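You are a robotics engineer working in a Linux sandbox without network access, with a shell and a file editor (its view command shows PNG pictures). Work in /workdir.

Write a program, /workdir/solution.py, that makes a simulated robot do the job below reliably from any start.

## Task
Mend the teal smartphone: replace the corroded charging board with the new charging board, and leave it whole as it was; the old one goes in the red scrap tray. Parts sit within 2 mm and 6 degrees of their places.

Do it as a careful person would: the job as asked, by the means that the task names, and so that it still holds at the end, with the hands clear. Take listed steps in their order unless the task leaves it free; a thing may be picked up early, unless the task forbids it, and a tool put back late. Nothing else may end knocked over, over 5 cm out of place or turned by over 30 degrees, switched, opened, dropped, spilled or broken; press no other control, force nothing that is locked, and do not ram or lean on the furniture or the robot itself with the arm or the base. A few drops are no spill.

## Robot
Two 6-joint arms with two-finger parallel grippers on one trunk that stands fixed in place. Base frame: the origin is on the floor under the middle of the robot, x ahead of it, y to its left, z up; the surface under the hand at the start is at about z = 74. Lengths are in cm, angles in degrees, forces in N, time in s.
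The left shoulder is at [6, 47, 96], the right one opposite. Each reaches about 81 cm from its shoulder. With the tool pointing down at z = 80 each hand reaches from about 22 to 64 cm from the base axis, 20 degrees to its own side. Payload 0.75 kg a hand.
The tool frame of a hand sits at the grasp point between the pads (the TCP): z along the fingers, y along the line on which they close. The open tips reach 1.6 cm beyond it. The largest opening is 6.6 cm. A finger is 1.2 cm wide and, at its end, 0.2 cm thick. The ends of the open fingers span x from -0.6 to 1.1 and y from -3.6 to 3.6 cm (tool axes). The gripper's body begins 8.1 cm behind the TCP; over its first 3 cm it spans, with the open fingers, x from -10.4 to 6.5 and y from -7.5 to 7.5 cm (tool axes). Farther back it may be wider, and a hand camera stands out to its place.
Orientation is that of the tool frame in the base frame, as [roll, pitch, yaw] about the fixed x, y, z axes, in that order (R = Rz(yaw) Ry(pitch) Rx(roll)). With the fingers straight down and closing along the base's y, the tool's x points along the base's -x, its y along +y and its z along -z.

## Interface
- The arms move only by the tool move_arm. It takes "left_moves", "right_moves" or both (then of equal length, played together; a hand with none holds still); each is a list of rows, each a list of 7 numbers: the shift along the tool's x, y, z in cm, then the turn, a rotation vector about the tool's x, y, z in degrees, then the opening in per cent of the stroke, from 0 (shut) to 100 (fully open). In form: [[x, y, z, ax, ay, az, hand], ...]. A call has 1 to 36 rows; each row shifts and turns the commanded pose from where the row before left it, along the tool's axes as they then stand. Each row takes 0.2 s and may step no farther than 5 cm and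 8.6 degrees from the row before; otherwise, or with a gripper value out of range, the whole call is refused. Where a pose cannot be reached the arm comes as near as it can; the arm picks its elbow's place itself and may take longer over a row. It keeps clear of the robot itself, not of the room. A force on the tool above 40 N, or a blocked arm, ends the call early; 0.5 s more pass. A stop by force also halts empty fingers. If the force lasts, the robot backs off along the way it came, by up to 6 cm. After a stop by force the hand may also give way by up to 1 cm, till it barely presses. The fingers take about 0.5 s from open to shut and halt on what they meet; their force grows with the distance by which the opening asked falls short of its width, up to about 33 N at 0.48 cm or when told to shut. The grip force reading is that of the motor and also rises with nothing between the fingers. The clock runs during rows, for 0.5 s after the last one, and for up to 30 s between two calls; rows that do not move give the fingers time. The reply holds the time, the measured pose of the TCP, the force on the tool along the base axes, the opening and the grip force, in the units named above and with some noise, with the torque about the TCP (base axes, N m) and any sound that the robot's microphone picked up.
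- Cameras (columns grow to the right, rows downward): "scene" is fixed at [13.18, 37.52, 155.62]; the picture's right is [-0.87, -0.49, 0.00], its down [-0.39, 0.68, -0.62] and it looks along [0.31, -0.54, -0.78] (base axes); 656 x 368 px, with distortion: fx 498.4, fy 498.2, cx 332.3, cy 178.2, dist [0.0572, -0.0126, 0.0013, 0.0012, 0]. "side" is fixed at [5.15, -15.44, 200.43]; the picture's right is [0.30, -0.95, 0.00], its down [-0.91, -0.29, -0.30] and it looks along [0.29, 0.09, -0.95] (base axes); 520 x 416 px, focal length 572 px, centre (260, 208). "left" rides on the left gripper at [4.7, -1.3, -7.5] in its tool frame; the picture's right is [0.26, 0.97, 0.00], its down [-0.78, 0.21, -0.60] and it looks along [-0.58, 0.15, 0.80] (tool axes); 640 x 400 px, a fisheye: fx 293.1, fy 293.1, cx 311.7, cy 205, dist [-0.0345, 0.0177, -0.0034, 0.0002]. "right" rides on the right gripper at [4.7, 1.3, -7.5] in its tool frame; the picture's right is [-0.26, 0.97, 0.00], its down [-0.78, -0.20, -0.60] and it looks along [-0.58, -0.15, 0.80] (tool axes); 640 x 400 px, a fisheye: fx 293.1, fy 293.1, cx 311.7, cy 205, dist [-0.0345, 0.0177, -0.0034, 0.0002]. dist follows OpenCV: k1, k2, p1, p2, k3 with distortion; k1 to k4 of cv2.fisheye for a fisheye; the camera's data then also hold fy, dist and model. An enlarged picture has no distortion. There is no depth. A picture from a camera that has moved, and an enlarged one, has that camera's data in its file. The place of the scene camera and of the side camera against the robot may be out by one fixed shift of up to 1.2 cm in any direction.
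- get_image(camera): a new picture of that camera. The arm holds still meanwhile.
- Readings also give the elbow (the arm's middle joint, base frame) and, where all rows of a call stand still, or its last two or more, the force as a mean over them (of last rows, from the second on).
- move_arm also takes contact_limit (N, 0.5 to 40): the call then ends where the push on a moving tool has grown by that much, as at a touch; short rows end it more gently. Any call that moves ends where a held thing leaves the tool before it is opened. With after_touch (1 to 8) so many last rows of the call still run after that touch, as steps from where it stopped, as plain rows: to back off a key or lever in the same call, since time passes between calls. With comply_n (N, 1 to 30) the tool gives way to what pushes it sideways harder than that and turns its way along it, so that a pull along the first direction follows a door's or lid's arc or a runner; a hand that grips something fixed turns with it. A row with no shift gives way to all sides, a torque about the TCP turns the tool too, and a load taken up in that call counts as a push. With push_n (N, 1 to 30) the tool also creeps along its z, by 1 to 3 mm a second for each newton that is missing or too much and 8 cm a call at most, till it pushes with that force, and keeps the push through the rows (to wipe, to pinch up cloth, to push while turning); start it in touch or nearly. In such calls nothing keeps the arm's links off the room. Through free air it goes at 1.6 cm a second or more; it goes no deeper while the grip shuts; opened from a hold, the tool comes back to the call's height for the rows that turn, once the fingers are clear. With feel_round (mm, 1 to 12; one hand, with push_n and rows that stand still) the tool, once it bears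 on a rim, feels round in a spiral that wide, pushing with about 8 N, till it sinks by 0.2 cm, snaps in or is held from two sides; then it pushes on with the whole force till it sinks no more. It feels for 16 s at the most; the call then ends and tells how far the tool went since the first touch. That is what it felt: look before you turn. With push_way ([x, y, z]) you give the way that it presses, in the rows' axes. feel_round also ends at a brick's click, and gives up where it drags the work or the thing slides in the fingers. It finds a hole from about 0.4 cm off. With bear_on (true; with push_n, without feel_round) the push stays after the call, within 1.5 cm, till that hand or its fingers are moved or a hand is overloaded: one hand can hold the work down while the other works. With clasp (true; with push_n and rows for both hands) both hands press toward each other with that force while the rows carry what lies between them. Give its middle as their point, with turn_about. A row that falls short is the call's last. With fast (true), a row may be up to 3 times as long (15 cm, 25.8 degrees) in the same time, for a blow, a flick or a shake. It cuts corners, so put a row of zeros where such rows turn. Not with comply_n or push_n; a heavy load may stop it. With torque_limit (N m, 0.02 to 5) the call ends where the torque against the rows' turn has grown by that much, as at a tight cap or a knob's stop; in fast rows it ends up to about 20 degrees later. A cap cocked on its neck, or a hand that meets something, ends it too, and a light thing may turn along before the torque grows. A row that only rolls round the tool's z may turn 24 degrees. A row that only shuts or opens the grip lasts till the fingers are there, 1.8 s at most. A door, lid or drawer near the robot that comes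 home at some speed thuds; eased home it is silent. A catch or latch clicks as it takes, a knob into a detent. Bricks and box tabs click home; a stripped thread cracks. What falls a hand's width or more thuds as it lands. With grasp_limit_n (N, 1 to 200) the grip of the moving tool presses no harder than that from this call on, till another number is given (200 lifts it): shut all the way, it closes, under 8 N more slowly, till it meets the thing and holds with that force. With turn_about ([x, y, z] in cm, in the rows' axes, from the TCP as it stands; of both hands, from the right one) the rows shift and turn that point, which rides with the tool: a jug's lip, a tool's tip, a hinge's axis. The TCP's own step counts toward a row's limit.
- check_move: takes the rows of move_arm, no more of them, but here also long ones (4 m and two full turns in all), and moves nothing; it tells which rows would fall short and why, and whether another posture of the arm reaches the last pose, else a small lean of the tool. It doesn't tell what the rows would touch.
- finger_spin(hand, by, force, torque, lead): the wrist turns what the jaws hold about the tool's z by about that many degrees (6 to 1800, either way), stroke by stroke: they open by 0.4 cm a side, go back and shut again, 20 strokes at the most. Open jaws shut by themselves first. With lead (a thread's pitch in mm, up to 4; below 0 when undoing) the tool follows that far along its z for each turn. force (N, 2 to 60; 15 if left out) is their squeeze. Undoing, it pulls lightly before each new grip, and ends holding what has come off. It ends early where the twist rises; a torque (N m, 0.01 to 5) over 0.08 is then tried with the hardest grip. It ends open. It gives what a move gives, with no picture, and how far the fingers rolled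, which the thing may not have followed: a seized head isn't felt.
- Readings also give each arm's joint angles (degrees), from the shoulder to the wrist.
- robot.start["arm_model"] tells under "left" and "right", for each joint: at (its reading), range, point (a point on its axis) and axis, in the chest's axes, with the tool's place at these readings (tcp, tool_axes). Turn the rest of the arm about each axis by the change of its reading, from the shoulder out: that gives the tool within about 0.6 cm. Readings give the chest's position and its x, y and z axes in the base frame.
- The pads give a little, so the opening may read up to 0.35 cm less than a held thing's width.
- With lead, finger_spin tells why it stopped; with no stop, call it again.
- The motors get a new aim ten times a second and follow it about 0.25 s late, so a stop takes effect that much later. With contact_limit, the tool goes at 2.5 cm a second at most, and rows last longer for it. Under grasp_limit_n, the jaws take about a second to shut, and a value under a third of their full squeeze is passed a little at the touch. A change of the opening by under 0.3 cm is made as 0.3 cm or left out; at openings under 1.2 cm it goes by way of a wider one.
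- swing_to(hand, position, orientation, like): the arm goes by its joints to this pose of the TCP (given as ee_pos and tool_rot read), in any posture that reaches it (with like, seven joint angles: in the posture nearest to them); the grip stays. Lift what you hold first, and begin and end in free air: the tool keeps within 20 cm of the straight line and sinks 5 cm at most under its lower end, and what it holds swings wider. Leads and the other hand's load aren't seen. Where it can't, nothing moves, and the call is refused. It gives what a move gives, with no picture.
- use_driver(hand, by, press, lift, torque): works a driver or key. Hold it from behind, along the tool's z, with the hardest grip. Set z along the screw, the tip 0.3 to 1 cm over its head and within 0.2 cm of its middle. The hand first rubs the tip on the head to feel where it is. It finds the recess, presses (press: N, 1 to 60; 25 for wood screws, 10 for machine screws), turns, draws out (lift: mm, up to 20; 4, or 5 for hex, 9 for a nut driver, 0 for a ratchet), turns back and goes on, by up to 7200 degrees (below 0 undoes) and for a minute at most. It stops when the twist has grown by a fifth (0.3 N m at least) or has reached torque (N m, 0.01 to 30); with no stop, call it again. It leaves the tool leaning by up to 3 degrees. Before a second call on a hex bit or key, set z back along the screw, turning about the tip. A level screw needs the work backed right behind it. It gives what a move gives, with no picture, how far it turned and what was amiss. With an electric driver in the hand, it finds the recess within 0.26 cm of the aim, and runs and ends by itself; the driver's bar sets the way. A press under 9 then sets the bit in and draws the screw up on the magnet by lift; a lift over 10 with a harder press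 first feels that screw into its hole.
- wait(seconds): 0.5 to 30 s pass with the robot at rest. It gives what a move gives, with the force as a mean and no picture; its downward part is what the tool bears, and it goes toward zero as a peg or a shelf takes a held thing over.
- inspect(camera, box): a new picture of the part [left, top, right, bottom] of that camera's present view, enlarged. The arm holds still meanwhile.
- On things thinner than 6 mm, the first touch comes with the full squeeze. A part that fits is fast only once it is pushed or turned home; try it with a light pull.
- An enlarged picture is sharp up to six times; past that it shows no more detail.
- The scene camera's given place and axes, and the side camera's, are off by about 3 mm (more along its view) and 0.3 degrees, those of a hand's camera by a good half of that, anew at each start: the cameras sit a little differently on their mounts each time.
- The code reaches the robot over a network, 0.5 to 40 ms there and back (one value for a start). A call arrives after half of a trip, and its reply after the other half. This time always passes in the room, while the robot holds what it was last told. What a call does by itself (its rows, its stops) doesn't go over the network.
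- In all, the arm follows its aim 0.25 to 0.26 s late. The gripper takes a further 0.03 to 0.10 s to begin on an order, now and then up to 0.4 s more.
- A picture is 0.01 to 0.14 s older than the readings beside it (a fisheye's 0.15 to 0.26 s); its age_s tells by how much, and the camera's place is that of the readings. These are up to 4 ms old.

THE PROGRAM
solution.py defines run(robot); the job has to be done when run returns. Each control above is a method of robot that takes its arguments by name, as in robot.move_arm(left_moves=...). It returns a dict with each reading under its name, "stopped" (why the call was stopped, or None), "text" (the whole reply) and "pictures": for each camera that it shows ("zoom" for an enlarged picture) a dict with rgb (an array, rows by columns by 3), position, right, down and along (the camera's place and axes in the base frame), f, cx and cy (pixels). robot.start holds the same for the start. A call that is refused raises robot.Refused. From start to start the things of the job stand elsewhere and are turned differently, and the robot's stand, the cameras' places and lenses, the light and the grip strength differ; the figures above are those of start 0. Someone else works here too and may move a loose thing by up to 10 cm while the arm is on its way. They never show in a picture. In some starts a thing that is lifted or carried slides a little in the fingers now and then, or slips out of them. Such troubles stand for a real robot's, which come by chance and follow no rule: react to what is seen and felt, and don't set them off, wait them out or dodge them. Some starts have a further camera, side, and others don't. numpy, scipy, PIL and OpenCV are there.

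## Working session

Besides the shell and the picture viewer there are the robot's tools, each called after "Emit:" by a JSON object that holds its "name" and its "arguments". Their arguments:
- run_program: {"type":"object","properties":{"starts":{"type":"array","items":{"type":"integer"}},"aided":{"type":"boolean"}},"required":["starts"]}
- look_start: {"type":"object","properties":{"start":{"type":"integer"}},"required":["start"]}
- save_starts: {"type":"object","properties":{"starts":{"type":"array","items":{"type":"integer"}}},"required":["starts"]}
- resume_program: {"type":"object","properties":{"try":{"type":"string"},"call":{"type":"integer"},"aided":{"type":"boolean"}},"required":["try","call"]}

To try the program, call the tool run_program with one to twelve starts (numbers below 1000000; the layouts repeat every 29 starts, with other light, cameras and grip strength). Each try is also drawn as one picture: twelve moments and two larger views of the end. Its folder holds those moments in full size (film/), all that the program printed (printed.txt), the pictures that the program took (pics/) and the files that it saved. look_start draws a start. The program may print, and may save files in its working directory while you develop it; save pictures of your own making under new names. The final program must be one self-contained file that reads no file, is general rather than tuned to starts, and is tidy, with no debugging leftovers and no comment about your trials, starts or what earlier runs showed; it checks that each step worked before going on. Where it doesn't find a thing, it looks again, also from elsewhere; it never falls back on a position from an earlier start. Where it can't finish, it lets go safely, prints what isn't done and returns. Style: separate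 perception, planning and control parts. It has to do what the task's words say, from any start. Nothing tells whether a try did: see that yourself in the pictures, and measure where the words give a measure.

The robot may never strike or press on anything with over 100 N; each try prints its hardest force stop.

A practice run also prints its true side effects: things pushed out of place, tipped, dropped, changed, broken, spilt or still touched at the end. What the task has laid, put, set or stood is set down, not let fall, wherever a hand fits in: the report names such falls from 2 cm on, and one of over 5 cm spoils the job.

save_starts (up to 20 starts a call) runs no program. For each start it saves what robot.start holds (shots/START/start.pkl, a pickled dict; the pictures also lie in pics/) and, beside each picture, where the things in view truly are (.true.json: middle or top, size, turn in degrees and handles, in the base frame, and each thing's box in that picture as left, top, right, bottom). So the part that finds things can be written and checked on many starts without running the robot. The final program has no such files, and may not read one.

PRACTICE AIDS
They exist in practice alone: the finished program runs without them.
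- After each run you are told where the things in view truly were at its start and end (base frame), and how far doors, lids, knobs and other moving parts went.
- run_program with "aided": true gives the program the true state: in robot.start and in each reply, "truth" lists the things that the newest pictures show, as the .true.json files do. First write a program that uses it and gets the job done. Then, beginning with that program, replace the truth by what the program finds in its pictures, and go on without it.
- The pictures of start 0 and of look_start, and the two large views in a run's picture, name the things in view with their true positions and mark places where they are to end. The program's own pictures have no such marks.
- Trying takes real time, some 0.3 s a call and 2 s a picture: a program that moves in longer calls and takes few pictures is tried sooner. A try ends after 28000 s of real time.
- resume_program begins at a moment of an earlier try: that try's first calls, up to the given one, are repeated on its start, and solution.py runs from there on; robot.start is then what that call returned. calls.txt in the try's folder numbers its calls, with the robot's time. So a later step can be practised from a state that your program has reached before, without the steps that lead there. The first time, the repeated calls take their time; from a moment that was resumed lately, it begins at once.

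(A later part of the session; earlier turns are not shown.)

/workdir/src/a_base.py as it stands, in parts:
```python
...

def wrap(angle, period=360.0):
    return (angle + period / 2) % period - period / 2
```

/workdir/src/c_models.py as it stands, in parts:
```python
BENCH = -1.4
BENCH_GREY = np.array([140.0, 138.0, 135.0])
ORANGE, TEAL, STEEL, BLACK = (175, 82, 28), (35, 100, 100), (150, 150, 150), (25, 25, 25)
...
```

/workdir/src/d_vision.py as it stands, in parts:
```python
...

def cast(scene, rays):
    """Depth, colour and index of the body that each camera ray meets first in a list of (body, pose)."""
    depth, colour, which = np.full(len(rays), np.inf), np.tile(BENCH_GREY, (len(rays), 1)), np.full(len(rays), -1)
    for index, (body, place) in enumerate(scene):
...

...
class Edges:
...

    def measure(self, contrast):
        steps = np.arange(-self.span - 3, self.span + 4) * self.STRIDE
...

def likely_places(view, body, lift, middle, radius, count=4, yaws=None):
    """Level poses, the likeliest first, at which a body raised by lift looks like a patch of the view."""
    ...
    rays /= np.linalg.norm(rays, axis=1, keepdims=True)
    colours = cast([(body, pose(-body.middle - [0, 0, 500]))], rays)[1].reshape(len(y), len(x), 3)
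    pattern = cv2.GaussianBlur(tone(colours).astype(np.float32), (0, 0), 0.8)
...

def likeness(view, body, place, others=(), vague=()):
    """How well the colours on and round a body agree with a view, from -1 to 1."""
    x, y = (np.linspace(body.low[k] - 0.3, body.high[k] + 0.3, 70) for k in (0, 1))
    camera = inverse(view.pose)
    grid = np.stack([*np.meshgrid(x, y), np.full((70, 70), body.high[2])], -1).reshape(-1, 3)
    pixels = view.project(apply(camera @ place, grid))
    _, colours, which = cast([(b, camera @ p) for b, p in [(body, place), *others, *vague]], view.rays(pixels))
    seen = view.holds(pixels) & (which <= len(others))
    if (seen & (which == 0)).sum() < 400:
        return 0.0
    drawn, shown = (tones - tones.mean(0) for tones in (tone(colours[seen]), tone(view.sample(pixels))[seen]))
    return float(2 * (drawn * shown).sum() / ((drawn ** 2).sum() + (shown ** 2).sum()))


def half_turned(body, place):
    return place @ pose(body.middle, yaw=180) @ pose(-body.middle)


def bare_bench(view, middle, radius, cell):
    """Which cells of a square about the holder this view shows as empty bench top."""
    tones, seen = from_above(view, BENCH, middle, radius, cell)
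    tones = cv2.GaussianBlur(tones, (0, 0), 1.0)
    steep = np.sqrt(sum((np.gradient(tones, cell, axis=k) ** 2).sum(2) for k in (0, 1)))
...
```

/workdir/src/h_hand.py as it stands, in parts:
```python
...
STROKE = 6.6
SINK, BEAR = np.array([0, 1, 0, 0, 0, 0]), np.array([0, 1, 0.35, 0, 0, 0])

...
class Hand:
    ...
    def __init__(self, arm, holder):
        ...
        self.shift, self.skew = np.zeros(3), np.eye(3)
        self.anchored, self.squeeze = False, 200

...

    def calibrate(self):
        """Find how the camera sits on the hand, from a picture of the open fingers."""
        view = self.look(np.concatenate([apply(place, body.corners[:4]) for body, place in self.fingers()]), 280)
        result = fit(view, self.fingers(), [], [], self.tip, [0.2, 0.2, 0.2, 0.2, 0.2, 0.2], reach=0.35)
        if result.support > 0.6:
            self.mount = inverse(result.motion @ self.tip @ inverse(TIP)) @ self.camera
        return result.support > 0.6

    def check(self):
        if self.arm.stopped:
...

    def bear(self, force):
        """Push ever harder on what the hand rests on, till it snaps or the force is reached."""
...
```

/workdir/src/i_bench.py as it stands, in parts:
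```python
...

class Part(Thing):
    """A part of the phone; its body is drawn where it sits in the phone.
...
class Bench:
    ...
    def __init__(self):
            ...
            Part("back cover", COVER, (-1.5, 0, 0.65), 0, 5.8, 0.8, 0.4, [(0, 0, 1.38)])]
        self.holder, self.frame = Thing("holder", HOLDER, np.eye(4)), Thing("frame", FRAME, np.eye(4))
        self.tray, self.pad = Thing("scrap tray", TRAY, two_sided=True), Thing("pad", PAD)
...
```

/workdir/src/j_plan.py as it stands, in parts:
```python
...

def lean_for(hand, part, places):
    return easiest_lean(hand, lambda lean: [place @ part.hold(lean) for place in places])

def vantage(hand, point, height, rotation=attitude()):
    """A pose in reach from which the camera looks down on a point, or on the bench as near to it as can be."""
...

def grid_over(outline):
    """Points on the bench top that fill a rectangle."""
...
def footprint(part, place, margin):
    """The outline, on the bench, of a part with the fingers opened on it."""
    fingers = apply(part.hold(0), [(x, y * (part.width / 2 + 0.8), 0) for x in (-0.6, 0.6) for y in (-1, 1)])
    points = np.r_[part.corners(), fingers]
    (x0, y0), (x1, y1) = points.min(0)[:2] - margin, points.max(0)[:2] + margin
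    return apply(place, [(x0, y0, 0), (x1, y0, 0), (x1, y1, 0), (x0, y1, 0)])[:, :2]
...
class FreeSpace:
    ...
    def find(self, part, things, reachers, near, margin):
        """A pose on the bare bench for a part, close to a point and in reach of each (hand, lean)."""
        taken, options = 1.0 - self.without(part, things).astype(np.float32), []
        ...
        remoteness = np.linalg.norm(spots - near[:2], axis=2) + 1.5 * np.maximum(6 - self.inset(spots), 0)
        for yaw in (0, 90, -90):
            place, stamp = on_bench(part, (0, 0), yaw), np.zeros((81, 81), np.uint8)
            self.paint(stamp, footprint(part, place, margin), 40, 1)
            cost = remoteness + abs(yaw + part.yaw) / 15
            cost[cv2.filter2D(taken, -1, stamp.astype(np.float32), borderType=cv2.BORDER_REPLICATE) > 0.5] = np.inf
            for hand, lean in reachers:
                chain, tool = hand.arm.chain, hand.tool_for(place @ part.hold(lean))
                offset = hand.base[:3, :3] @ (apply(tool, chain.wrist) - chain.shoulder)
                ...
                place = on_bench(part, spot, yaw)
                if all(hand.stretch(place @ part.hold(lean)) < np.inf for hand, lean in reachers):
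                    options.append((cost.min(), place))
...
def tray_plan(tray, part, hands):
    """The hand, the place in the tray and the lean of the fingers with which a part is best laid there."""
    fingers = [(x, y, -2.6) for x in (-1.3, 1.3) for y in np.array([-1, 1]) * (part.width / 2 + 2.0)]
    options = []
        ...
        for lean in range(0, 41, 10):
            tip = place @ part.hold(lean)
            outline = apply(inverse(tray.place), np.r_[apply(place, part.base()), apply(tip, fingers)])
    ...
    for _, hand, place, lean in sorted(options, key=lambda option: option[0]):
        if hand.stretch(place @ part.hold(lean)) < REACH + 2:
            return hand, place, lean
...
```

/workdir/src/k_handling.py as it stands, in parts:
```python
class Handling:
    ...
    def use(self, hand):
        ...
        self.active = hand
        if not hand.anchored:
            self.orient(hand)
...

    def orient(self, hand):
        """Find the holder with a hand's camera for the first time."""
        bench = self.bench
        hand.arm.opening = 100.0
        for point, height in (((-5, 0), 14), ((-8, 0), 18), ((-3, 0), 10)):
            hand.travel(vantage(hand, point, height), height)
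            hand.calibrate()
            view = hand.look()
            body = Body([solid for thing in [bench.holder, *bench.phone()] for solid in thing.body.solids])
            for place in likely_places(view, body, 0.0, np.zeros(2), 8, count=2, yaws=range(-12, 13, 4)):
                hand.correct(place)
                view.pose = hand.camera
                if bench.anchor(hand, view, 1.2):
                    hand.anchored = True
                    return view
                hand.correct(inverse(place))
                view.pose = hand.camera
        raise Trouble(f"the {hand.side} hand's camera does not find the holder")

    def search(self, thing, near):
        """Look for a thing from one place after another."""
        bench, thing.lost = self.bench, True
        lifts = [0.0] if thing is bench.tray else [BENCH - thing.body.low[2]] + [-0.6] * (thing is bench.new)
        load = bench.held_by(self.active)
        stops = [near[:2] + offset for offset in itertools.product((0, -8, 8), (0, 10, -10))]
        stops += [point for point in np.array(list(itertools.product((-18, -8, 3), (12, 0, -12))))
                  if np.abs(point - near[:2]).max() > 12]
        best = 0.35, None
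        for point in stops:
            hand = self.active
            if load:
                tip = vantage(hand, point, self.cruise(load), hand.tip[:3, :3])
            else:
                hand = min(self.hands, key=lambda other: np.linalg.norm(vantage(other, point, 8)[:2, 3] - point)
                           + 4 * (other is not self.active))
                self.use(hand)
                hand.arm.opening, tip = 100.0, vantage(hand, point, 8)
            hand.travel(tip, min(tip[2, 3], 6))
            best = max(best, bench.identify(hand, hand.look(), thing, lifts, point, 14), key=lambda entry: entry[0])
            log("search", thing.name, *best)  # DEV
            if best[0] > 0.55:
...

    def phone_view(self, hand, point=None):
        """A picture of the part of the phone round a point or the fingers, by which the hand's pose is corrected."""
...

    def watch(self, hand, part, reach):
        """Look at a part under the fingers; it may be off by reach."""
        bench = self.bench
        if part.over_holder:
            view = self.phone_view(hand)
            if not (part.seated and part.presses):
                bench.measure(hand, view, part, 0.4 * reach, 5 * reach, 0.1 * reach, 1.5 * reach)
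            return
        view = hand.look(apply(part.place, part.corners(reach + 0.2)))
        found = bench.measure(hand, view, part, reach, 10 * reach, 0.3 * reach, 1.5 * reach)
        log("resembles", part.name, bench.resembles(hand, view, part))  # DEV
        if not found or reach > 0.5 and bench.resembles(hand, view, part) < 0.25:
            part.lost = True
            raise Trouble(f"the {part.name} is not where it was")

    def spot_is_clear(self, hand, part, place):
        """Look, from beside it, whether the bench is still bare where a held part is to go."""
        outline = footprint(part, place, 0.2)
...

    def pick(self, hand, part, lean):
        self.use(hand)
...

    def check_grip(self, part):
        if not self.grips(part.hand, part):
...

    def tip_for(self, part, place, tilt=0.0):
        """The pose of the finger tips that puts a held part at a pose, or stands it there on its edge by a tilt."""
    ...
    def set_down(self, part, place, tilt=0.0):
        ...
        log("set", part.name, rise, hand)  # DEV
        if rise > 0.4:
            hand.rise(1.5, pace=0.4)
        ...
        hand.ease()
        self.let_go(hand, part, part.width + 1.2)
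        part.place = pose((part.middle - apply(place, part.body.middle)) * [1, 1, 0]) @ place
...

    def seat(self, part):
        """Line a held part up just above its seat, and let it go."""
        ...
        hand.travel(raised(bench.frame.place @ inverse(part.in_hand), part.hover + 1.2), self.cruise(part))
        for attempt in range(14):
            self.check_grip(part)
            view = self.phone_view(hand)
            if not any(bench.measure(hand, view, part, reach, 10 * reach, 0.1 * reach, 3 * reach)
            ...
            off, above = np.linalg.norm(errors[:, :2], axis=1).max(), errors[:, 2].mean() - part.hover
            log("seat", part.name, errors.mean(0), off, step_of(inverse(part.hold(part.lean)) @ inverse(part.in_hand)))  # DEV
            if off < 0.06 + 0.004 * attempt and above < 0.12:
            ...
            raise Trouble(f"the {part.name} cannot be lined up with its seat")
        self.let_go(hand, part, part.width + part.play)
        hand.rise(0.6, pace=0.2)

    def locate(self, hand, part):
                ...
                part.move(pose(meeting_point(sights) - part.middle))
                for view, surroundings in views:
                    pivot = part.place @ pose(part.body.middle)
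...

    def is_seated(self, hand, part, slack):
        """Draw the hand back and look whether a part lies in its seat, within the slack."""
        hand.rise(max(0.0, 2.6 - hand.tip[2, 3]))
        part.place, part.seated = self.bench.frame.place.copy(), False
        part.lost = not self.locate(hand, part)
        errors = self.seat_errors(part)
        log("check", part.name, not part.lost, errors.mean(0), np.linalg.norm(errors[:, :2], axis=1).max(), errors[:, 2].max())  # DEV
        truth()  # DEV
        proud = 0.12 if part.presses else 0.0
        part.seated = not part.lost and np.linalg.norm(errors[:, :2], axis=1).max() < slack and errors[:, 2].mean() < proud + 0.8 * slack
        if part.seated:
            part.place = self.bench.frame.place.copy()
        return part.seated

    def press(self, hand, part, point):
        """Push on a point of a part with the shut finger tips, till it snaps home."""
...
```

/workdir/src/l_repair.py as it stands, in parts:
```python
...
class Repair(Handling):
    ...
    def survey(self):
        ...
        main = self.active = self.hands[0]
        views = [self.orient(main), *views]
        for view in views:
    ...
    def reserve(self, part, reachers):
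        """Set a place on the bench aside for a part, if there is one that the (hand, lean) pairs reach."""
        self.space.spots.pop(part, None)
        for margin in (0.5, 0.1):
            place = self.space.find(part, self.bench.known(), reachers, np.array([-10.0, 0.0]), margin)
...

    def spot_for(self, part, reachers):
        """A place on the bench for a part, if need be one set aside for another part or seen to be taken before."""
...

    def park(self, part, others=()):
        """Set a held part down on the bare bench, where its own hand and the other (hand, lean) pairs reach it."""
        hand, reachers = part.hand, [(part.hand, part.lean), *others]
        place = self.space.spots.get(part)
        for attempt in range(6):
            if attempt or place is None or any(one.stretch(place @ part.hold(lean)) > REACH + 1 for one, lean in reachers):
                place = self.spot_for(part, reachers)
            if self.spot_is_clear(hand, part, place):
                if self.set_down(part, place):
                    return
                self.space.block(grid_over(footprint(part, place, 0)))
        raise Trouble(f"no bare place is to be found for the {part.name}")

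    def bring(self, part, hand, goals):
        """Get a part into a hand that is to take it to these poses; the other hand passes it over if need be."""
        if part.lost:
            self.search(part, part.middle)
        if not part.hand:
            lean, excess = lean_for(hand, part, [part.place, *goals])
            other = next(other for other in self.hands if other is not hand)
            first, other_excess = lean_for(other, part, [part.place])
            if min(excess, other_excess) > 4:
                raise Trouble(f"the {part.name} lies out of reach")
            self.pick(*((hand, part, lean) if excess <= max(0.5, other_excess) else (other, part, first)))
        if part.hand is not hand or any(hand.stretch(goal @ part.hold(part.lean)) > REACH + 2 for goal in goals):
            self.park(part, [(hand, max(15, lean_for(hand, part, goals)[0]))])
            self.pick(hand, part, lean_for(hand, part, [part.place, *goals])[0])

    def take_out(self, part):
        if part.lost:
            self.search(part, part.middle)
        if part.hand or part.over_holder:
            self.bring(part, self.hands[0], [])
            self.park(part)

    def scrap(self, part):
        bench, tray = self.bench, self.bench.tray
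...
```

```bash
cd /workdir && cat > /tmp/e3.py <<'EOF'
exec(open('/workdir/tools/sub.py').read())
# ---------------- vision
sub('d_vision.py','def cast(scene, rays):','def cast(scene, rays, ground=BENCH_GREY):')
sub('d_vision.py','np.tile(BENCH_GREY, (len(rays), 1))','np.tile(np.array(ground, float), (len(rays), 1))')
sub('d_vision.py','count=4, yaws=None):','count=4, yaws=None, ground=BENCH_GREY):')
sub('d_vision.py','[0, 0, 500]))], rays)[1]','[0, 0, 500]))], rays, ground)[1]')
between('d_vision.py','def likeness','def half_turned','''def likeness(view, body, place, others=(), vague=()):
    """How well the colours on and round a body agree with a view, beyond what the other bodies explain; 1 at most."""
    x, y = (np.linspace(body.low[k] - 0.3, body.high[k] + 0.3, 70) for k in (0, 1))
    camera = inverse(view.pose)
    grid = np.stack([*np.meshgrid(x, y), np.full((70, 70), body.high[2])], -1).reshape(-1, 3)
    pixels = view.project(apply(camera @ place, grid))
    scene, rays = [(b, camera @ p) for b, p in [(body, place), *others, *vague]], view.rays(pixels)
    _, colours, which = cast(scene, rays)
    seen = view.holds(pixels) & (which <= len(others))
    if (seen & (which == 0)).sum() < 400:
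        return 0.0
    shown = tone(view.sample(pixels))[seen]

    def agreement(drawn):
        a, b = drawn - drawn.mean(0), shown - shown.mean(0)
        return float(2 * (a * b).sum() / ((a ** 2).sum() + (b ** 2).sum()))

    without = max(agreement(tone(cast(scene[1:], rays[seen])[1])), 0.0)
    return (agreement(tone(colours[seen])) - without) / (1 - 0.7 * without)


''')
# ---------------- hand
sub('h_hand.py','self.anchored, self.squeeze = False, 200','self.oriented, self.clarity, self.squeeze = False, 0.55, 200')
between('h_hand.py','    def calibrate','    def check','''    def calibrate(self):
        """Find how the camera sits on the hand from a picture of the open fingers, if that is the clearest so far."""
        view = self.look(np.concatenate([apply(place, body.corners[:4]) for body, place in self.fingers()]), 280)
        result = fit(view, self.fingers(), [], [], self.tip, [0.4, 0.4, 0.4, 0.2, 0.2, 0.2], reach=0.6)
        log("calibrate", result.support, step_of(inverse(self.tip) @ result.motion @ self.tip)[:3])  # DEV
        if result.support > self.clarity:
            self.mount, self.clarity = inverse(result.motion @ self.tip @ inverse(TIP)) @ self.camera, result.support

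''')
sub('h_hand.py','''    def bear(self''','''    def relax(self):
        """Let no joint pull, so that the hand stays where it is when it lets go."""
        arm = self.arm
        arm.offset[0] = 0.0
        arm.send([arm.joints + arm.lead(arm.joints, 0.0)])
        self.check()

    def bear(self''')
# ---------------- bench
between('i_bench.py','class Part(Thing)','        self.holder, self.frame','''class Grip:
    """Where the finger tips take a part, with their heading and the part's width there."""

    def __init__(self, point, yaw, width):
        self.point, self.yaw, self.width, self.misses = np.array(point, float), yaw, width, 0

    def hold(self, lean):
        """The pose of the finger tips on the part."""
        slant = np.sin(np.radians(lean))
        return pose(self.point + turn([0, 0, self.yaw]) @ [0.4 * slant, 0, 0.5 * abs(slant)], attitude(self.yaw, lean))

    def cover(self, play):
        """Points that the fingers cover when they are open by this much more than the width."""
        return apply(self.hold(0), [(x, sign * (self.width / 2 + y), 0) for x in (-0.6, 0, 0.6) for sign in (-1, 1)
                                    for y in np.linspace(0.1, play / 2 + 0.3, 4)])


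class Part(Thing):
    """A part of the phone; its body is drawn where it sits in the phone.

    Only the first of its grips suits the phone, where the fingers may open by play; the others free it from a corner.
    Outside the phone the finger tips go down to the level of its sole, and then up again by step.
    It is let go hover above its seat, and then pushed home at the points listed in presses.
    """

    def __init__(self, name, body, height, grips, play, hover, presses=(), sole=None, step=0.0, squeeze=200, **options):
        super().__init__(name, body, **{"place": np.eye(4), **options})
        self.grips = [Grip((x, y, height), wrap(yaw + half), width) for half in (0, 180) for x, y, yaw, width in grips]
        self.grip, self.lean, self.play, self.hover, self.presses = self.grips[0], 0, play, hover, presses
        self.sole, self.step, self.squeeze = body.low[2] if sole is None else sole, step, squeeze

    @property
    def hold(self):
        return self.grip.hold(self.lean)

    @property
    def over_holder(self):
        return bool((np.abs(self.middle[:2]) < HOLDER.high[:2] + 1).all())


class Bench:
    """The things of the job, and how pictures tell where they are."""

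    def __init__(self):
        on_board = dict(height=0.5, grips=[(-5.2, -2.02, 0, 0.73), (-5.15, -2.02, 90, 1.27)], play=0.77, hover=0.3, sole=0.45)
        self.old = Part("corroded board", OLD_BOARD, **on_board)
        self.new = Part("new board", NEW_BOARD, **on_board, place=None)
        self.stack = [
            Part("link cable", CABLE, 0.5, [(2.65, -0.8, 0, 1.4), (-4.55, -0.8, 0, 1.4)],
                 0.8, 0.25, [(-1, -0.8, 0.38)], two_sided=True),
            Part("battery", BATTERY, 0.66, [(-0.9, 0, 0, 4.4), (-2.7, 0, 0, 4.4), (0.9, 0, 0, 4.4), (-0.9, 0, 90, 5.6)],
                 0.8, 0.3),
            Part("loudspeaker", SPEAKER, 0.78, [(-5, 1.55, 0, 1.5), (-5, 1.55, 90, 1.4)],
                 0.6, 0.2, step=0.3, two_sided=True),
            Part("connector guard", GUARD, 0.88, [(-5, -0.55, -90, 1.7), (-5, -0.55, 0, 2.0)],
                 0.6, 0.2, [(-5, -0.55, 1.2)], two_sided=True),
            Part("charging coil", COIL, 0.78, [(-0.8, 0, 0, 5.0), (-0.8, 0, 90, 4.0)],
                 0.8, 0.5, squeeze=12, two_sided=True),
            Part("back cover", COVER, 0.75, [(-1.5, 0, 0, 5.8), (-4, 0, 0, 5.8), (3, 0, 0, 5.8)],
                 0.8, 0.4, [(0, 0, 1.38)])]
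''')
between('i_bench.py','    def measure(self',None,'''    def measure(self, hand, view, thing, reach, twist, rise, tilt, close_up=False):
        """Correct a thing's pose by a view.  It may be off by reach and twist, and up or down by rise and tilt."""
        pivot = thing.pose @ pose(thing.body.middle)

        def match(rise, tilt):
            return self.match(hand, view, [thing], pivot, [reach, reach, rise, tilt, tilt, max(twist, 1)], reach, twist)

        result = match(rise, tilt) if thing.wide else match(rise if close_up else 0.005, min(tilt, 0.3))
        if result.support < 0.7 and not thing.seated:
            looser = match(max(rise, 0.3), max(tilt, 3.0))
            result = looser if looser.support > result.support + 0.12 else result
        found = result.support > 0.5 and result.count >= 16
        if found:
            thing.move(result.motion)
        return found

    def resembles(self, hand, view, thing):
        return likeness(view, thing.body, thing.pose, *self.surroundings(hand, [thing]))

    def ground(self, points, thing):
        """The height of whatever, other than this thing, lies at these points."""
        eye = np.array([0, 0, 2000.0])
        rays = points * [1, 1, 0] - eye
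        rays /= np.linalg.norm(rays, axis=1, keepdims=True)
        scene = [(other.body, pose(-eye) @ other.pose) for other in self.known() if other is not thing and not other.hand]
        return np.maximum(eye[2] + cast(scene, rays)[0] * rays[:, 2], BENCH)

    def at_rest(self, thing, place):
        """The pose in which a thing comes to rest on the others if it is let down from a pose."""
        body = thing.body
        x, y = (np.linspace(body.low[k], body.high[k], 9) - body.middle[k] for k in (0, 1))
        grid = np.stack([*np.meshgrid(x, y), np.zeros((9, 9))], -1).reshape(-1, 3)
        centre = pose(apply(place, body.middle) * [1, 1, 0], yaw=yaw_of(place))
        slopes = np.array(list(itertools.product(np.linspace(-0.6, 0.6, 25), repeat=2)))
        levels = (self.ground(apply(centre, grid), thing) - slopes @ grid[:, :2].T).max(1)
        best = (levels + 0.05 * np.abs(slopes).sum(1)).argmin()
        pitch, roll = np.degrees(np.arctan(slopes[best]))
        return centre @ pose([0, 0, levels[best]], turn([roll, -pitch, 0])) @ pose(-np.r_[body.middle[:2], body.low[2]])

    def guesses(self, view, thing, middle, radius):
        """Poses at which a view may show a thing lying on the bench or on something else."""
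        body = thing.body
        places = likely_places(view, body, BENCH - body.low[2], middle, radius)
        if thing is self.tray:
            return places
        for support, level, colour in ((self.holder, 0.0, ORANGE), (self.holder, 0.7, DARK), (self.tray, -1.0, RED)):
            if support in self.known() and np.abs(support.middle[:2] - middle).max() < radius + 5:
                places += likely_places(view, body, level - body.low[2], support.middle, 9, count=3, ground=colour)
        for index, place in enumerate(places):
            for _ in range(2):
                centre = apply(place, body.middle)
                sight = centre - view.pose[:3, 3]
                place = pose(sight * (apply(self.at_rest(thing, place), body.middle) - centre)[2] / sight[2]) @ place
            places[index] = self.at_rest(thing, place)
        if thing is self.new:
            places += likely_places(view, body, PEDESTAL, middle, radius)
        if thing.place is not None and thing.over_holder:
            places += [self.frame.place, self.at_rest(thing, thing.place)]
        return places

    def rate(self, hand, view, thing, place, slack=1.0):
        """How well a view shows a thing near a pose, and at what pose.  It may lie higher or tilted by the slack."""
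        others, vague = self.surroundings(hand, [thing])
        reach = float(np.clip(0.15 * np.linalg.norm((thing.body.high - thing.body.low)[:2]), 0.5, 2))
        spread = [reach, reach, 0.3 * slack, 2 * slack, 2 * slack, 6]
        result = fit(view, [(thing.body, place)], others, vague, place @ pose(thing.body.middle), spread, reach, 6)
        heading = 0.0 if thing.place is None else yaw_of(thing.place)
        options = sorted([result.motion @ place, half_turned(thing.body, result.motion @ place)],
                         key=lambda option: abs(wrap(yaw_of(option) - heading)))
        return best_of((likeness(view, thing.body, option, others, vague) * min(1.0, result.support / 0.65), option)
                       for option in (options[:1] if thing.two_sided else options))

    def identify(self, hand, view, thing, guesses):
        """The ratings and poses that come of some guesses, the best first."""
        rated = [self.rate(hand, view, thing, place, 0.7 if thing.wide else 0.1) for place in guesses]
        return sorted(rated, key=lambda entry: -entry[0])
''')
sub('a_base.py','def wrap(','''def best_of(entries):
    """Of some (score, thing) pairs the one with the highest score."""
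    return max(entries, key=lambda entry: entry[0], default=(0.0, None))


def wrap(''')
sub('c_models.py','BENCH = -1.4\n','BENCH, PEDESTAL = -1.4, -0.6\n')
# ---------------- plan
between('j_plan.py','def lean_for','def vantage','''def lean_for(hand, grip, places):
    return easiest_lean(hand, lambda lean: [place @ grip.hold(lean) for place in places])


def opening_for(bench, part, grip):
    """By how much more than its width the fingers may open round a part, and how much that hampers the grip."""
    if part.seated:
        return part.play, 0.0
    for play, cost in ((part.play if part.over_holder else 1.4, 0.0), (0.8, 1.0), (0.5, 4.0)):
        points = apply(part.place, grip.cover(min(play, STROKE - grip.width)))
        excess = (bench.ground(points, part) - points[:, 2]).max()
        if excess < 0.05:
            return play, cost
    return 0.5, 12.0 + 10 * excess


def grip_plan(bench, part, hands, takers, goals):
    """The hand, grip, lean and play with which a part is best taken, so that one of the takers brings it to the goals."""
    best = 40.0, None
    for grip in part.grips[:1] if part.seated else part.grips:
        play, hindrance = opening_for(bench, part, grip)
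        for hand, direct in itertools.product(hands, (True, False)):
            cost = hindrance + 5 * grip.misses * (not part.seated) + 3 * (hand is not hands[0]) + 6 * (not direct)
            if cost < best[0] and (not direct or grip is part.grips[0] and hand in takers):
                lean, excess = lean_for(hand, grip, [part.place, *goals] if direct else [part.place])
                cost += abs(lean) / 20 + 2 * max(excess, 0) + 6 * max(excess - 1.5, 0)
                if cost < best[0]:
                    best = cost, (hand, grip, lean, play)
    if best[1] is None:
        raise Trouble(f"the {part.name} lies out of reach")
    return best[1]


''')
sub('j_plan.py','def grid_over(','''def lookouts(hands, space, near, height, lean):
    """Hands with poses from which to look over the bench, round a point first, and the middle of what each adds."""
    points = np.array(list(itertools.product(np.arange(-34, 22, 2.0), np.arange(-34, 35, 2.0), [BENCH])))
    points = points[space.inset(points[:, :2]) > -2]
    distance = np.linalg.norm(points[:, :2] - near[:2], axis=1)
    weights = np.exp(-distance ** 2 / 18) + 0.2 * (distance < 12) + 0.004
    stations = []
    for hand, x, y, yaw in itertools.product(hands, range(-30, 13, 3), range(-28, 29, 4), (0, 90, -90)):
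        tip, chain = pose([x, y, height], attitude(yaw, lean)), hand.arm.chain
        if chain.stretch(hand.tool_for(tip)) < REACH and chain.room(hand.tool_for(tip)) > 0.5 and space.inset(tip[:2, 3]) > 3:
            local = apply(inverse(tip @ inverse(TIP) @ hand.mount), points)
            seen = hand.lens.holds(hand.lens.project(local), 30) & in_sight(hand.mount, OPEN_FINGERS, apply(hand.mount, local))
            quality = seen * np.clip((32 - np.linalg.norm(local, axis=1)) / 14, 0, 1)
            stations.append((hand, tip, quality, (1.0 if hand is hands[0] else 0.4) * (0.8 if yaw else 1.0)))
    for _ in range(12):
        ranked = sorted(stations, key=lambda station: -station[3] * weights @ station[2])
        hand, tip, quality, _ = next((station for station in ranked if station[0].stretch(station[1]) < np.inf), [None] * 4)
        if hand:
            yield hand, tip, np.average(points[:, :2], 0, weights * quality + 1e-12)
            weights = weights * (1 - 0.9 * quality)


def grid_over(''')
sub('h_hand.py','SINK, BEAR =','OPEN_FINGERS = [(FINGERS[sign], pose([0, sign * STROKE / 2, 0])) for sign in (-1, 1)]\nSINK, BEAR =')
between('j_plan.py','    fingers = apply(part.hold(0)','    (x0, y0), (x1','''    points = np.r_[part.corners(), part.grip.cover(1.0), part.grips[0].cover(1.0)]
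''')
sub('j_plan.py','each (hand, lean)."""','each (hand, hold)."""')
sub('j_plan.py','''        for yaw in (0, 90, -90):
            place, stamp''','''        for heading in (0, 90, -90):
            yaw = heading - part.grips[0].yaw
            place, stamp''')
sub('j_plan.py','abs(yaw + part.yaw) / 15','abs(heading) / 15')
sub('j_plan.py','''            for hand, lean in reachers:
                chain, tool = hand.arm.chain, hand.tool_for(place @ part.hold(lean))''','''            for hand, hold in reachers:
                chain, tool = hand.arm.chain, hand.tool_for(place @ hold)''')
sub('j_plan.py','hand.stretch(place @ part.hold(lean)) < np.inf for hand, lean in reachers','hand.stretch(place @ hold) < np.inf for hand, hold in reachers')
sub('j_plan.py','(part.width / 2 + 2.0)]','(grip.width / 2 + 2.0)]')
sub('j_plan.py','''    fingers = [(x, y, -2.6)''','''    grip = part.grips[0]
    fingers = [(x, y, -2.6)''')
sub('j_plan.py','tip = place @ part.hold(lean)','tip = place @ grip.hold(lean)')
sub('j_plan.py','hand.stretch(place @ part.hold(lean)) < REACH + 2','hand.stretch(place @ grip.hold(lean)) < REACH + 2')
# ---------------- handling
sub('k_handling.py','if not hand.anchored:','if not hand.oriented:')
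between('k_handling.py','    def orient','    def phone_view','''    def orient(self, hand):
        """Find how a hand's camera sits and, where it can, the holder; gives the views that showed the holder."""
        bench, views = self.bench, []
        hand.arm.opening = 100.0
        body = Body([solid for thing in [bench.holder, *bench.phone()] for solid in thing.body.solids])
        shoulder = apply(hand.base, hand.arm.chain.shoulder)
        heading = np.degrees(np.arctan2(-shoulder[1], -shoulder[0]))
        for back, height, yaw in ((5, 14, 0), (15, 9, 0), (12, 14, heading), (18, 7, heading), (8, 18, -heading / 2)):
            hand.travel(vantage(hand, turn([0, 0, yaw]) @ [-back, 0, 0], height, attitude(yaw)), height)
            if hand.clarity < 0.86:
                hand.calibrate()
            view = hand.look()
            for place in likely_places(view, body, 0.0, np.zeros(2), 8, count=2, yaws=range(-12, 13, 4)):
                hand.correct(place)
                view.pose = hand.camera
                if bench.anchor(hand, view, 1.2):
                    views.append(view)
                    break
                hand.correct(inverse(place))
                view.pose = hand.camera
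            if views and hand.clarity >= 0.86:
                break
        hand.oriented = True
        return views

    def search(self, thing, near):
        """Look for a thing from one place after another, and more closely at what may be it."""
        bench, thing.lost, thing.seated = self.bench, True, False
        load = bench.held_by(self.active)
        hands = [self.active] + [hand for hand in self.hands if hand is not self.active and not load]
        height, lean = (self.cruise(load), load.lean) if load else (7.0, 0)
        best = 0.42, None
        for hand, tip, middle in lookouts(hands, self.space, near, height, lean):
            self.use(hand)
            hand.arm.opening = 0.0 if load else 100.0
            hand.travel(tip, min(height, 6))
            view = hand.look()
            if np.linalg.norm(tip[:2, 3]) < 14:
                bench.anchor(hand, view, 0.7)
            for score, place in bench.identify(hand, view, thing, bench.guesses(view, thing, middle, 15))[:3]:
                if score > 0.15 and best[0] < 0.62:
                    closer = bench.rate(hand, hand.look(apply(place, thing.corners(1.0))), thing, place)
                    log("search", thing.name, tip, score, closer[0], apply(closer[1], thing.body.middle), yaw_of(closer[1]), tilt_of(closer[1]))  # DEV
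                    best = best_of([best, closer])
            if best[0] >= 0.62:
                break
        if best[1] is None:
            raise Trouble(f"the {thing.name} is not to be seen")
        thing.place, thing.lost = best[1], False
        truth()  # DEV

''')
between('k_handling.py','    def watch','    def spot_is_clear','''    def watch(self, hand, part, reach):
        """Look at a part under the fingers; it may be off by reach."""
        bench = self.bench
        if part.over_holder:
            view = self.phone_view(hand)
            found = part.seated and part.presses or bench.measure(hand, view, part, 0.4 * reach, 5 * reach, 0.1 * reach, 1.5 * reach)
            found = found or part.seated or reach < 0.5
        else:
            view = hand.look(apply(part.place, part.corners(reach + 0.2)))
            found = bench.measure(hand, view, part, reach, 10 * reach, 0.4 * reach, 1.5 * reach, close_up=True)
            log("resembles", part.name, bench.resembles(hand, view, part))  # DEV
            found = found and (reach < 0.5 or bench.resembles(hand, view, part) > 0.25)
        if not found:
            part.lost = True
            raise Trouble(f"the {part.name} is not where it was")

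''')
between('k_handling.py','    def pick','    def tip_for','''    def pick(self, part, hand, grip, lean, play):
        self.use(hand)
        part.grip, part.lean = grip, lean
        hand.arm.opening = min(100.0, 100 * (grip.width + play) / STROKE)
        clear = part.body.high[2] - grip.point[2] + 0.4
        hand.travel(raised(part.place @ part.hold, clear + 2.2), self.cruise())
        self.watch(hand, part, 1.0)
        hand.go(raised(part.place @ part.hold, clear + 0.2), pace=1.0)
        for _ in range(2):
            self.approach(hand, part, clear, 0.15)
            if np.abs(self.grip_error(hand, part)[:2]).max() < 0.13:
                break
        grip.misses += 1
        if part.over_holder:
            self.reach_in(hand, part)
        else:
            self.stand_by(hand, part, play)
        hand.grip(0, part.squeeze)
        log("grip", lean, part.grips.index(grip), play, self.grip_error(hand, part), hand)  # DEV
        if not self.grips(hand, part):
            self.adjust_grip(hand, part)
            raise Trouble(f"the fingers did not close on the {part.name}")
        for other in part.grips:
            other.misses = 0
        taken = step_of(inverse(part.place @ part.hold) @ hand.tip) * [1, 0, 1, 0, 1, 0]
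        part.hand, part.in_hand, part.seated = hand, inverse(part.hold @ nudge(taken)), False
        start = hand.tip
        for height, pace in ((0.45, 0.15), (1.0, 0.2), (2.0, 0.35), (3.0, 0.5), (4.0, 0.5)):
            hand.go(raised(start, height), pace, learn=0.0)
            log("lift", height, hand.tip[:3, 3] - start[:3, 3])  # DEV
            if hand.tip[2, 3] - start[2, 3] > 0.6:
                return self.check_grip(part)
        raise Trouble(f"the {part.name} does not come loose")

    def grips(self, hand, part):
        return abs(hand.arm.gap - (part.grip.width - 0.1)) < 0.2

    def check_grip(self, part):
        if not self.grips(part.hand, part):
            raise Trouble(f"the {part.name} slipped out of the fingers")

    def adjust_grip(self, hand, part):
        """After a grip that closed on something else, aim a little higher; after one that missed, a little lower."""
        if part.seated:
            part.grip.point[2] += 0.05 * np.sign(hand.arm.gap - part.grip.width)
        hand.grip(max(part.grip.width, hand.arm.gap) + 0.5)

    def grip_error(self, hand, part):
        """How far the finger tips are from their place on a part: along them, across them and downward."""
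        level = inverse(part.grip.hold(0))
        return (level @ inverse(part.place) @ hand.tip - level @ part.hold)[:3, 3]

    def approach(self, hand, part, height, upright):
        points = [(0, sign * part.grip.width / 2, 0) for sign in (-1, 1)]
        hand.settle(raised(part.place @ part.hold, height), points, 0.12, upright, tries=3)
        self.watch(hand, part, 0.3)
        log("pick", part.name, height, self.grip_error(hand, part), hand)  # DEV

    def reach_in(self, hand, part):
        """Bring the open fingers to a part in the phone, by sight."""
        for _ in range(4):
            self.approach(hand, part, 0.0, 0.06)
            if (np.abs(self.grip_error(hand, part)) < [0.2, 0.2, 0.08]).all():
                return

    def stand_by(self, hand, part, play):
        """Stand the open fingers down on either side of a part, which tells just how low it lies."""
        def above_sole(height):
            return raised(part.place @ part.hold, part.sole - part.grip.point[2] + height)

        for attempt in range(4):
            if attempt:
                hand.rise(0.4, pace=0.2)
            hand.settle(above_sole(0.3), [(0, 0, 0)], min(0.15, play / 6), 0.2, 3)
            hand.touch()
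            sole = apply(part.place, [*part.grip.point[:2], part.sole])
            rise = hand.lowest - sole[2]
            log("touch", rise, hand)  # DEV
            if rise > 0.3:
                hand.rise(0.5, pace=0.2)
                break
            if rise > -0.3:
                sight = sole - hand.camera[:3, 3]
                part.move(pose(sight * rise / sight[2]))
            if part.step or rise <= -0.3:
                hand.settle(above_sole(part.step), [(0, 0, 0)], 0.2, 0.08)
            else:
                hand.ease()
            self.bench.measure(hand, hand.look(apply(part.place, part.corners(0.5))), part, 0.3, 3, 0.01, 0.5)
            log("eased", hand.lowest - sole[2] - rise, self.grip_error(hand, part), hand)  # DEV
            if (np.abs(self.grip_error(hand, part)[:2]) < np.array([0.25, 0.45]) + 0.05 * attempt).all():
                return
        raise Trouble(f"the fingers do not come down beside the {part.name}")

    def let_go(self, hand, part, play):
        part.place, part.hand = part.pose, None
        hand.grip(part.grip.width + play)

''')
sub('k_handling.py','if rise > 0.4:','if rise > 0.55:')
sub('k_handling.py','self.let_go(hand, part, part.width + 1.2)','self.let_go(hand, part, 1.2)')
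sub('k_handling.py','''        self.let_go(hand, part, part.width + part.play)
        hand.rise(0.6''','''        hand.relax()
        self.let_go(hand, part, part.play)
        hand.rise(0.6''')
sub('k_handling.py','step_of(inverse(part.hold(part.lean)) @ inverse(part.in_hand)))','step_of(inverse(part.hold) @ inverse(part.in_hand)))')
sub('k_handling.py','''        for attempt in range(14):
            self.check_grip(part)
''','''        self.check_slide(part)
        for attempt in range(14):
            self.check_grip(part)
''')
sub('k_handling.py','''    def seat(self, part):''','''    def check_slide(self, part):
        """See from close up whether a narrow part has slid along the fingers, which a wider picture does not tell."""
        hand, before = part.hand, part.in_hand
        if not part.wide:
            self.bench.measure(hand, hand.look(apply(part.pose, part.corners(0.7))), part, 0.5, 5, 0.3, 1.0, close_up=True)
            slide = (apply(part.in_hand, part.body.middle) - apply(before, part.body.middle))[2]
            log("slide", slide)  # DEV
            if abs(slide) < 0.15:
                part.in_hand = before

    def seat(self, part):''')
between('k_handling.py','''                for view, surroundings in views:''','''    def is_seated''','''                level = part.place
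                for view, surroundings in views:
                    pivot = part.place @ pose(part.body.middle)
                    part.move(fit(view, [(part.body, part.place)], *surroundings, pivot, [0.01, 0.01, 0.01, 6, 6, 3], 0.22).motion)
                if tilt_of(part.place) < 3:
                    part.place = pose(part.middle, yaw=yaw_of(level)) @ pose(-part.body.middle)
                return True
        return False

''')
between('k_handling.py','    def is_seated','    def press','''    def is_seated(self, hand, part, slack):
        """Draw the hand back and look whether a part lies in its seat, or loose on its catch, within the slack."""
        hand.rise(max(0.0, 2.6 - hand.tip[2, 3]))
        part.place, part.seated = self.bench.frame.place.copy(), False
        part.lost = not self.locate(hand, part)
        errors = self.seat_errors(part)
        off, above = np.linalg.norm(errors[:, :2], axis=1).max(), errors[:, 2].mean() - (0.12 if part.presses else 0.0)
        log("check", part.name, not part.lost, errors.mean(0), off, tilt_of(part.place))  # DEV
        truth()  # DEV
        part.seated = not part.lost and off < slack + 0.07 and above < slack
        if part.seated:
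            part.place = self.bench.frame.place.copy()
        return part.seated

''')
# ---------------- repair
between('l_repair.py','        views = [self.orient(main), *views]','    def spot_for','''        close_views = self.orient(main)
        if not close_views:
            raise Trouble(f"the {main.side} hand's camera does not find the holder")
        for view in close_views + views:
            self.space.add(view)
        for thing, lift in ((bench.tray, 0.0), (bench.new, PEDESTAL)):
            score, place = best_of(entry for view in close_views + views for entry in
                                   bench.identify(main, view, thing, likely_places(view, thing.body, lift, np.zeros(2), 26)))
            log("survey", thing.name, score, place)  # DEV
            thing.place = place if score > 0.35 else None
            if score < 0.55:
                self.search(thing, thing.middle if score > 0.35 else np.zeros(2))
        bench.pad.place = bench.new.place.copy()
        self.hands.sort(key=lambda hand: hand.distance(np.zeros(3)) + 0.15 * hand.distance(bench.new.middle))
        self.reserve_spots()

    def reserve_spots(self):
        bench, main, grip = self.bench, self.hands[0], self.bench.new.grips[0]
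        if lean_for(main, grip, [bench.new.place])[1] > 1.5 or tray_plan(bench.tray, bench.old, self.hands)[0] is not main:
            self.reserve(bench.new, [(hand, grip.hold(15)) for hand in self.hands])
        for part in sorted(bench.stack, key=lambda part: -np.prod((part.body.high - part.body.low)[:2])):
            self.reserve(part, [(main, part.grip.hold(lean_for(main, part.grip, [part.place])[0]))])

    def reserve(self, part, reachers):
        """Set a place on the bench aside for a part, if there is one that the (hand, hold) pairs reach."""
        self.space.spots.pop(part, None)
        for margin in (0.5, 0.1):
            place = self.space.find(part, self.bench.known(), reachers, np.array([-10.0, 0.0]), margin)
            if place is not None:
                self.space.spots[part] = place
                log("spot", part.name, apply(place, part.body.middle), yaw_of(place), len(reachers))  # DEV
                return place
        return None

''')
between('l_repair.py','    def park','    def scrap','''    def park(self, part, others=()):
        """Set a held part down on the bare bench, where its own hand and the other (hand, hold) pairs reach it."""
        hand, reachers = part.hand, [(part.hand, part.hold), *others]
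        place = self.space.spots.get(part)
        for attempt in range(6):
            if attempt or place is None or any(one.stretch(place @ hold) > REACH + 1 for one, hold in reachers):
                place = self.spot_for(part, reachers)
            if self.spot_is_clear(hand, part, place):
                if self.set_down(part, place):
                    return
                self.space.block(grid_over(footprint(part, place, 0)))
        raise Trouble(f"no bare place is to be found for the {part.name}")

    def find(self, part):
        """Make sure where a part is that was lost, or that could not be taken from the holder."""
        if part.lost:
            self.search(part, part.middle)
        elif part.hand or not part.grip.misses:
            return
        if part.over_holder and not (part.seated and part.presses):
            hand = min(self.hands, key=lambda hand: hand.distance(part.middle) + 3 * (hand is not self.active))
            self.use(hand)
            self.locate(hand, part)
            part.seated = part.seated and np.abs(self.seat_errors(part)).max() < 0.15

    def bring(self, part, takers, goals):
        """Get a part into one of the hands that can take it to these poses, if need be by way of the bench."""
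        grip = part.grips[0]
        for _ in range(3):
            if not part.hand:
                self.pick(part, *grip_plan(self.bench, part, self.hands, takers, goals))
            if part.hand in takers and part.grip is grip and all(part.hand.stretch(goal @ part.hold) < REACH + 2 for goal in goals):
                return
            hand = min(takers, key=lambda hand: lean_for(hand, grip, goals)[1] + (hand is not self.hands[0]))
            self.park(part, [(hand, grip.hold(max(15, lean_for(hand, grip, goals)[0])))])
        raise Trouble(f"neither hand can bring the {part.name} to its place")

    def take_out(self, part):
        self.find(part)
        if not part.hand and part.over_holder:
            self.pick(part, *grip_plan(self.bench, part, self.hands, self.hands, []))
        if part.hand:
            self.park(part)

''')
between('l_repair.py','        if tray.lost:','        self.space.spots.pop(part, None)\n        tip','''        if tray.lost:
            self.search(tray, tray.middle)
        self.find(part)
        if not part.hand and (np.abs(apply(inverse(tray.place) @ part.place, part.base())[:, :2]) < TRAY.high[:2]).all():
            return
        hand, place, lean = tray_plan(tray, part, self.hands)
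        if bench.new in self.space.spots:
            self.space.spots[part] = self.space.spots[bench.new]
        self.bring(part, [hand], [])
''')
between('l_repair.py','''        hand = self.hands[0]
        self.bring(part, hand, [self''','''        self.seat(part)''','''        self.find(part)
        self.bring(part, self.hands, [self.bench.frame.place])
        self.space.spots.pop(part, None)
        hand, snaps = part.hand, part.hand.arm.snaps
''')
sub('l_repair.py','0.11 + 0.02 * self.failures','0.095 + 0.02 * self.failures')
sub('l_repair.py','''        hand.arm.stopped = None
''','''        hand.arm.stopped, hand.arm.offset = None, np.zeros(6)
''')
sub('l_repair.py','self.let_go(hand, part, part.width + part.play)','self.let_go(hand, part, part.play)')
EOF
python3 /tmp/e3.py && tools/mk.sh && grep -n "\.width\b" src/*.py | grep -v "grip\.width\|self\.width\|lens" ; grep -n "hold(" src/*.py | grep "part\.hold("; grep -n "part\.yaw\|anchored" src/*.py
```

```text
(no output)
```

```bash
cd /workdir; ls; wc -l src/*.py tools/*; cat dev.json; cat tools/mk.sh tools/final.sh
```

```text
dev.json
pics
runs
shots
solution.py
src
start0
tools
view
    73 src/a_base.py
    91 src/b_solid.py
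    60 src/c_models.py
   369 src/d_vision.py
    61 src/f_kin.py
    89 src/g_arm.py
   162 src/h_hand.py
   219 src/i_bench.py
   220 src/j_plan.py
   340 src/k_handling.py
   199 src/l_repair.py
    16 src/z_run.py
    88 tools/dev.py
    83 tools/dv.py
    88 tools/ex.py
     2 tools/final.sh
     3 tools/lg.sh
    31 tools/lib0.py
    80 tools/lib1.py
     2 tools/mk.sh
    15 tools/mont.py
    18 tools/ov.py
    24 tools/plot.py
    25 tools/pv.py
     4 tools/sub.py
    27 tools/util.py
  2389 total
{}
#!/bin/bash
cat src/[a-y]_*.py tools/dev.py $1 > solution.py
#!/bin/bash
cd /workdir; cat src/[a-z]_*.py | grep -v "# DEV" > ${1:-solution.py}
```

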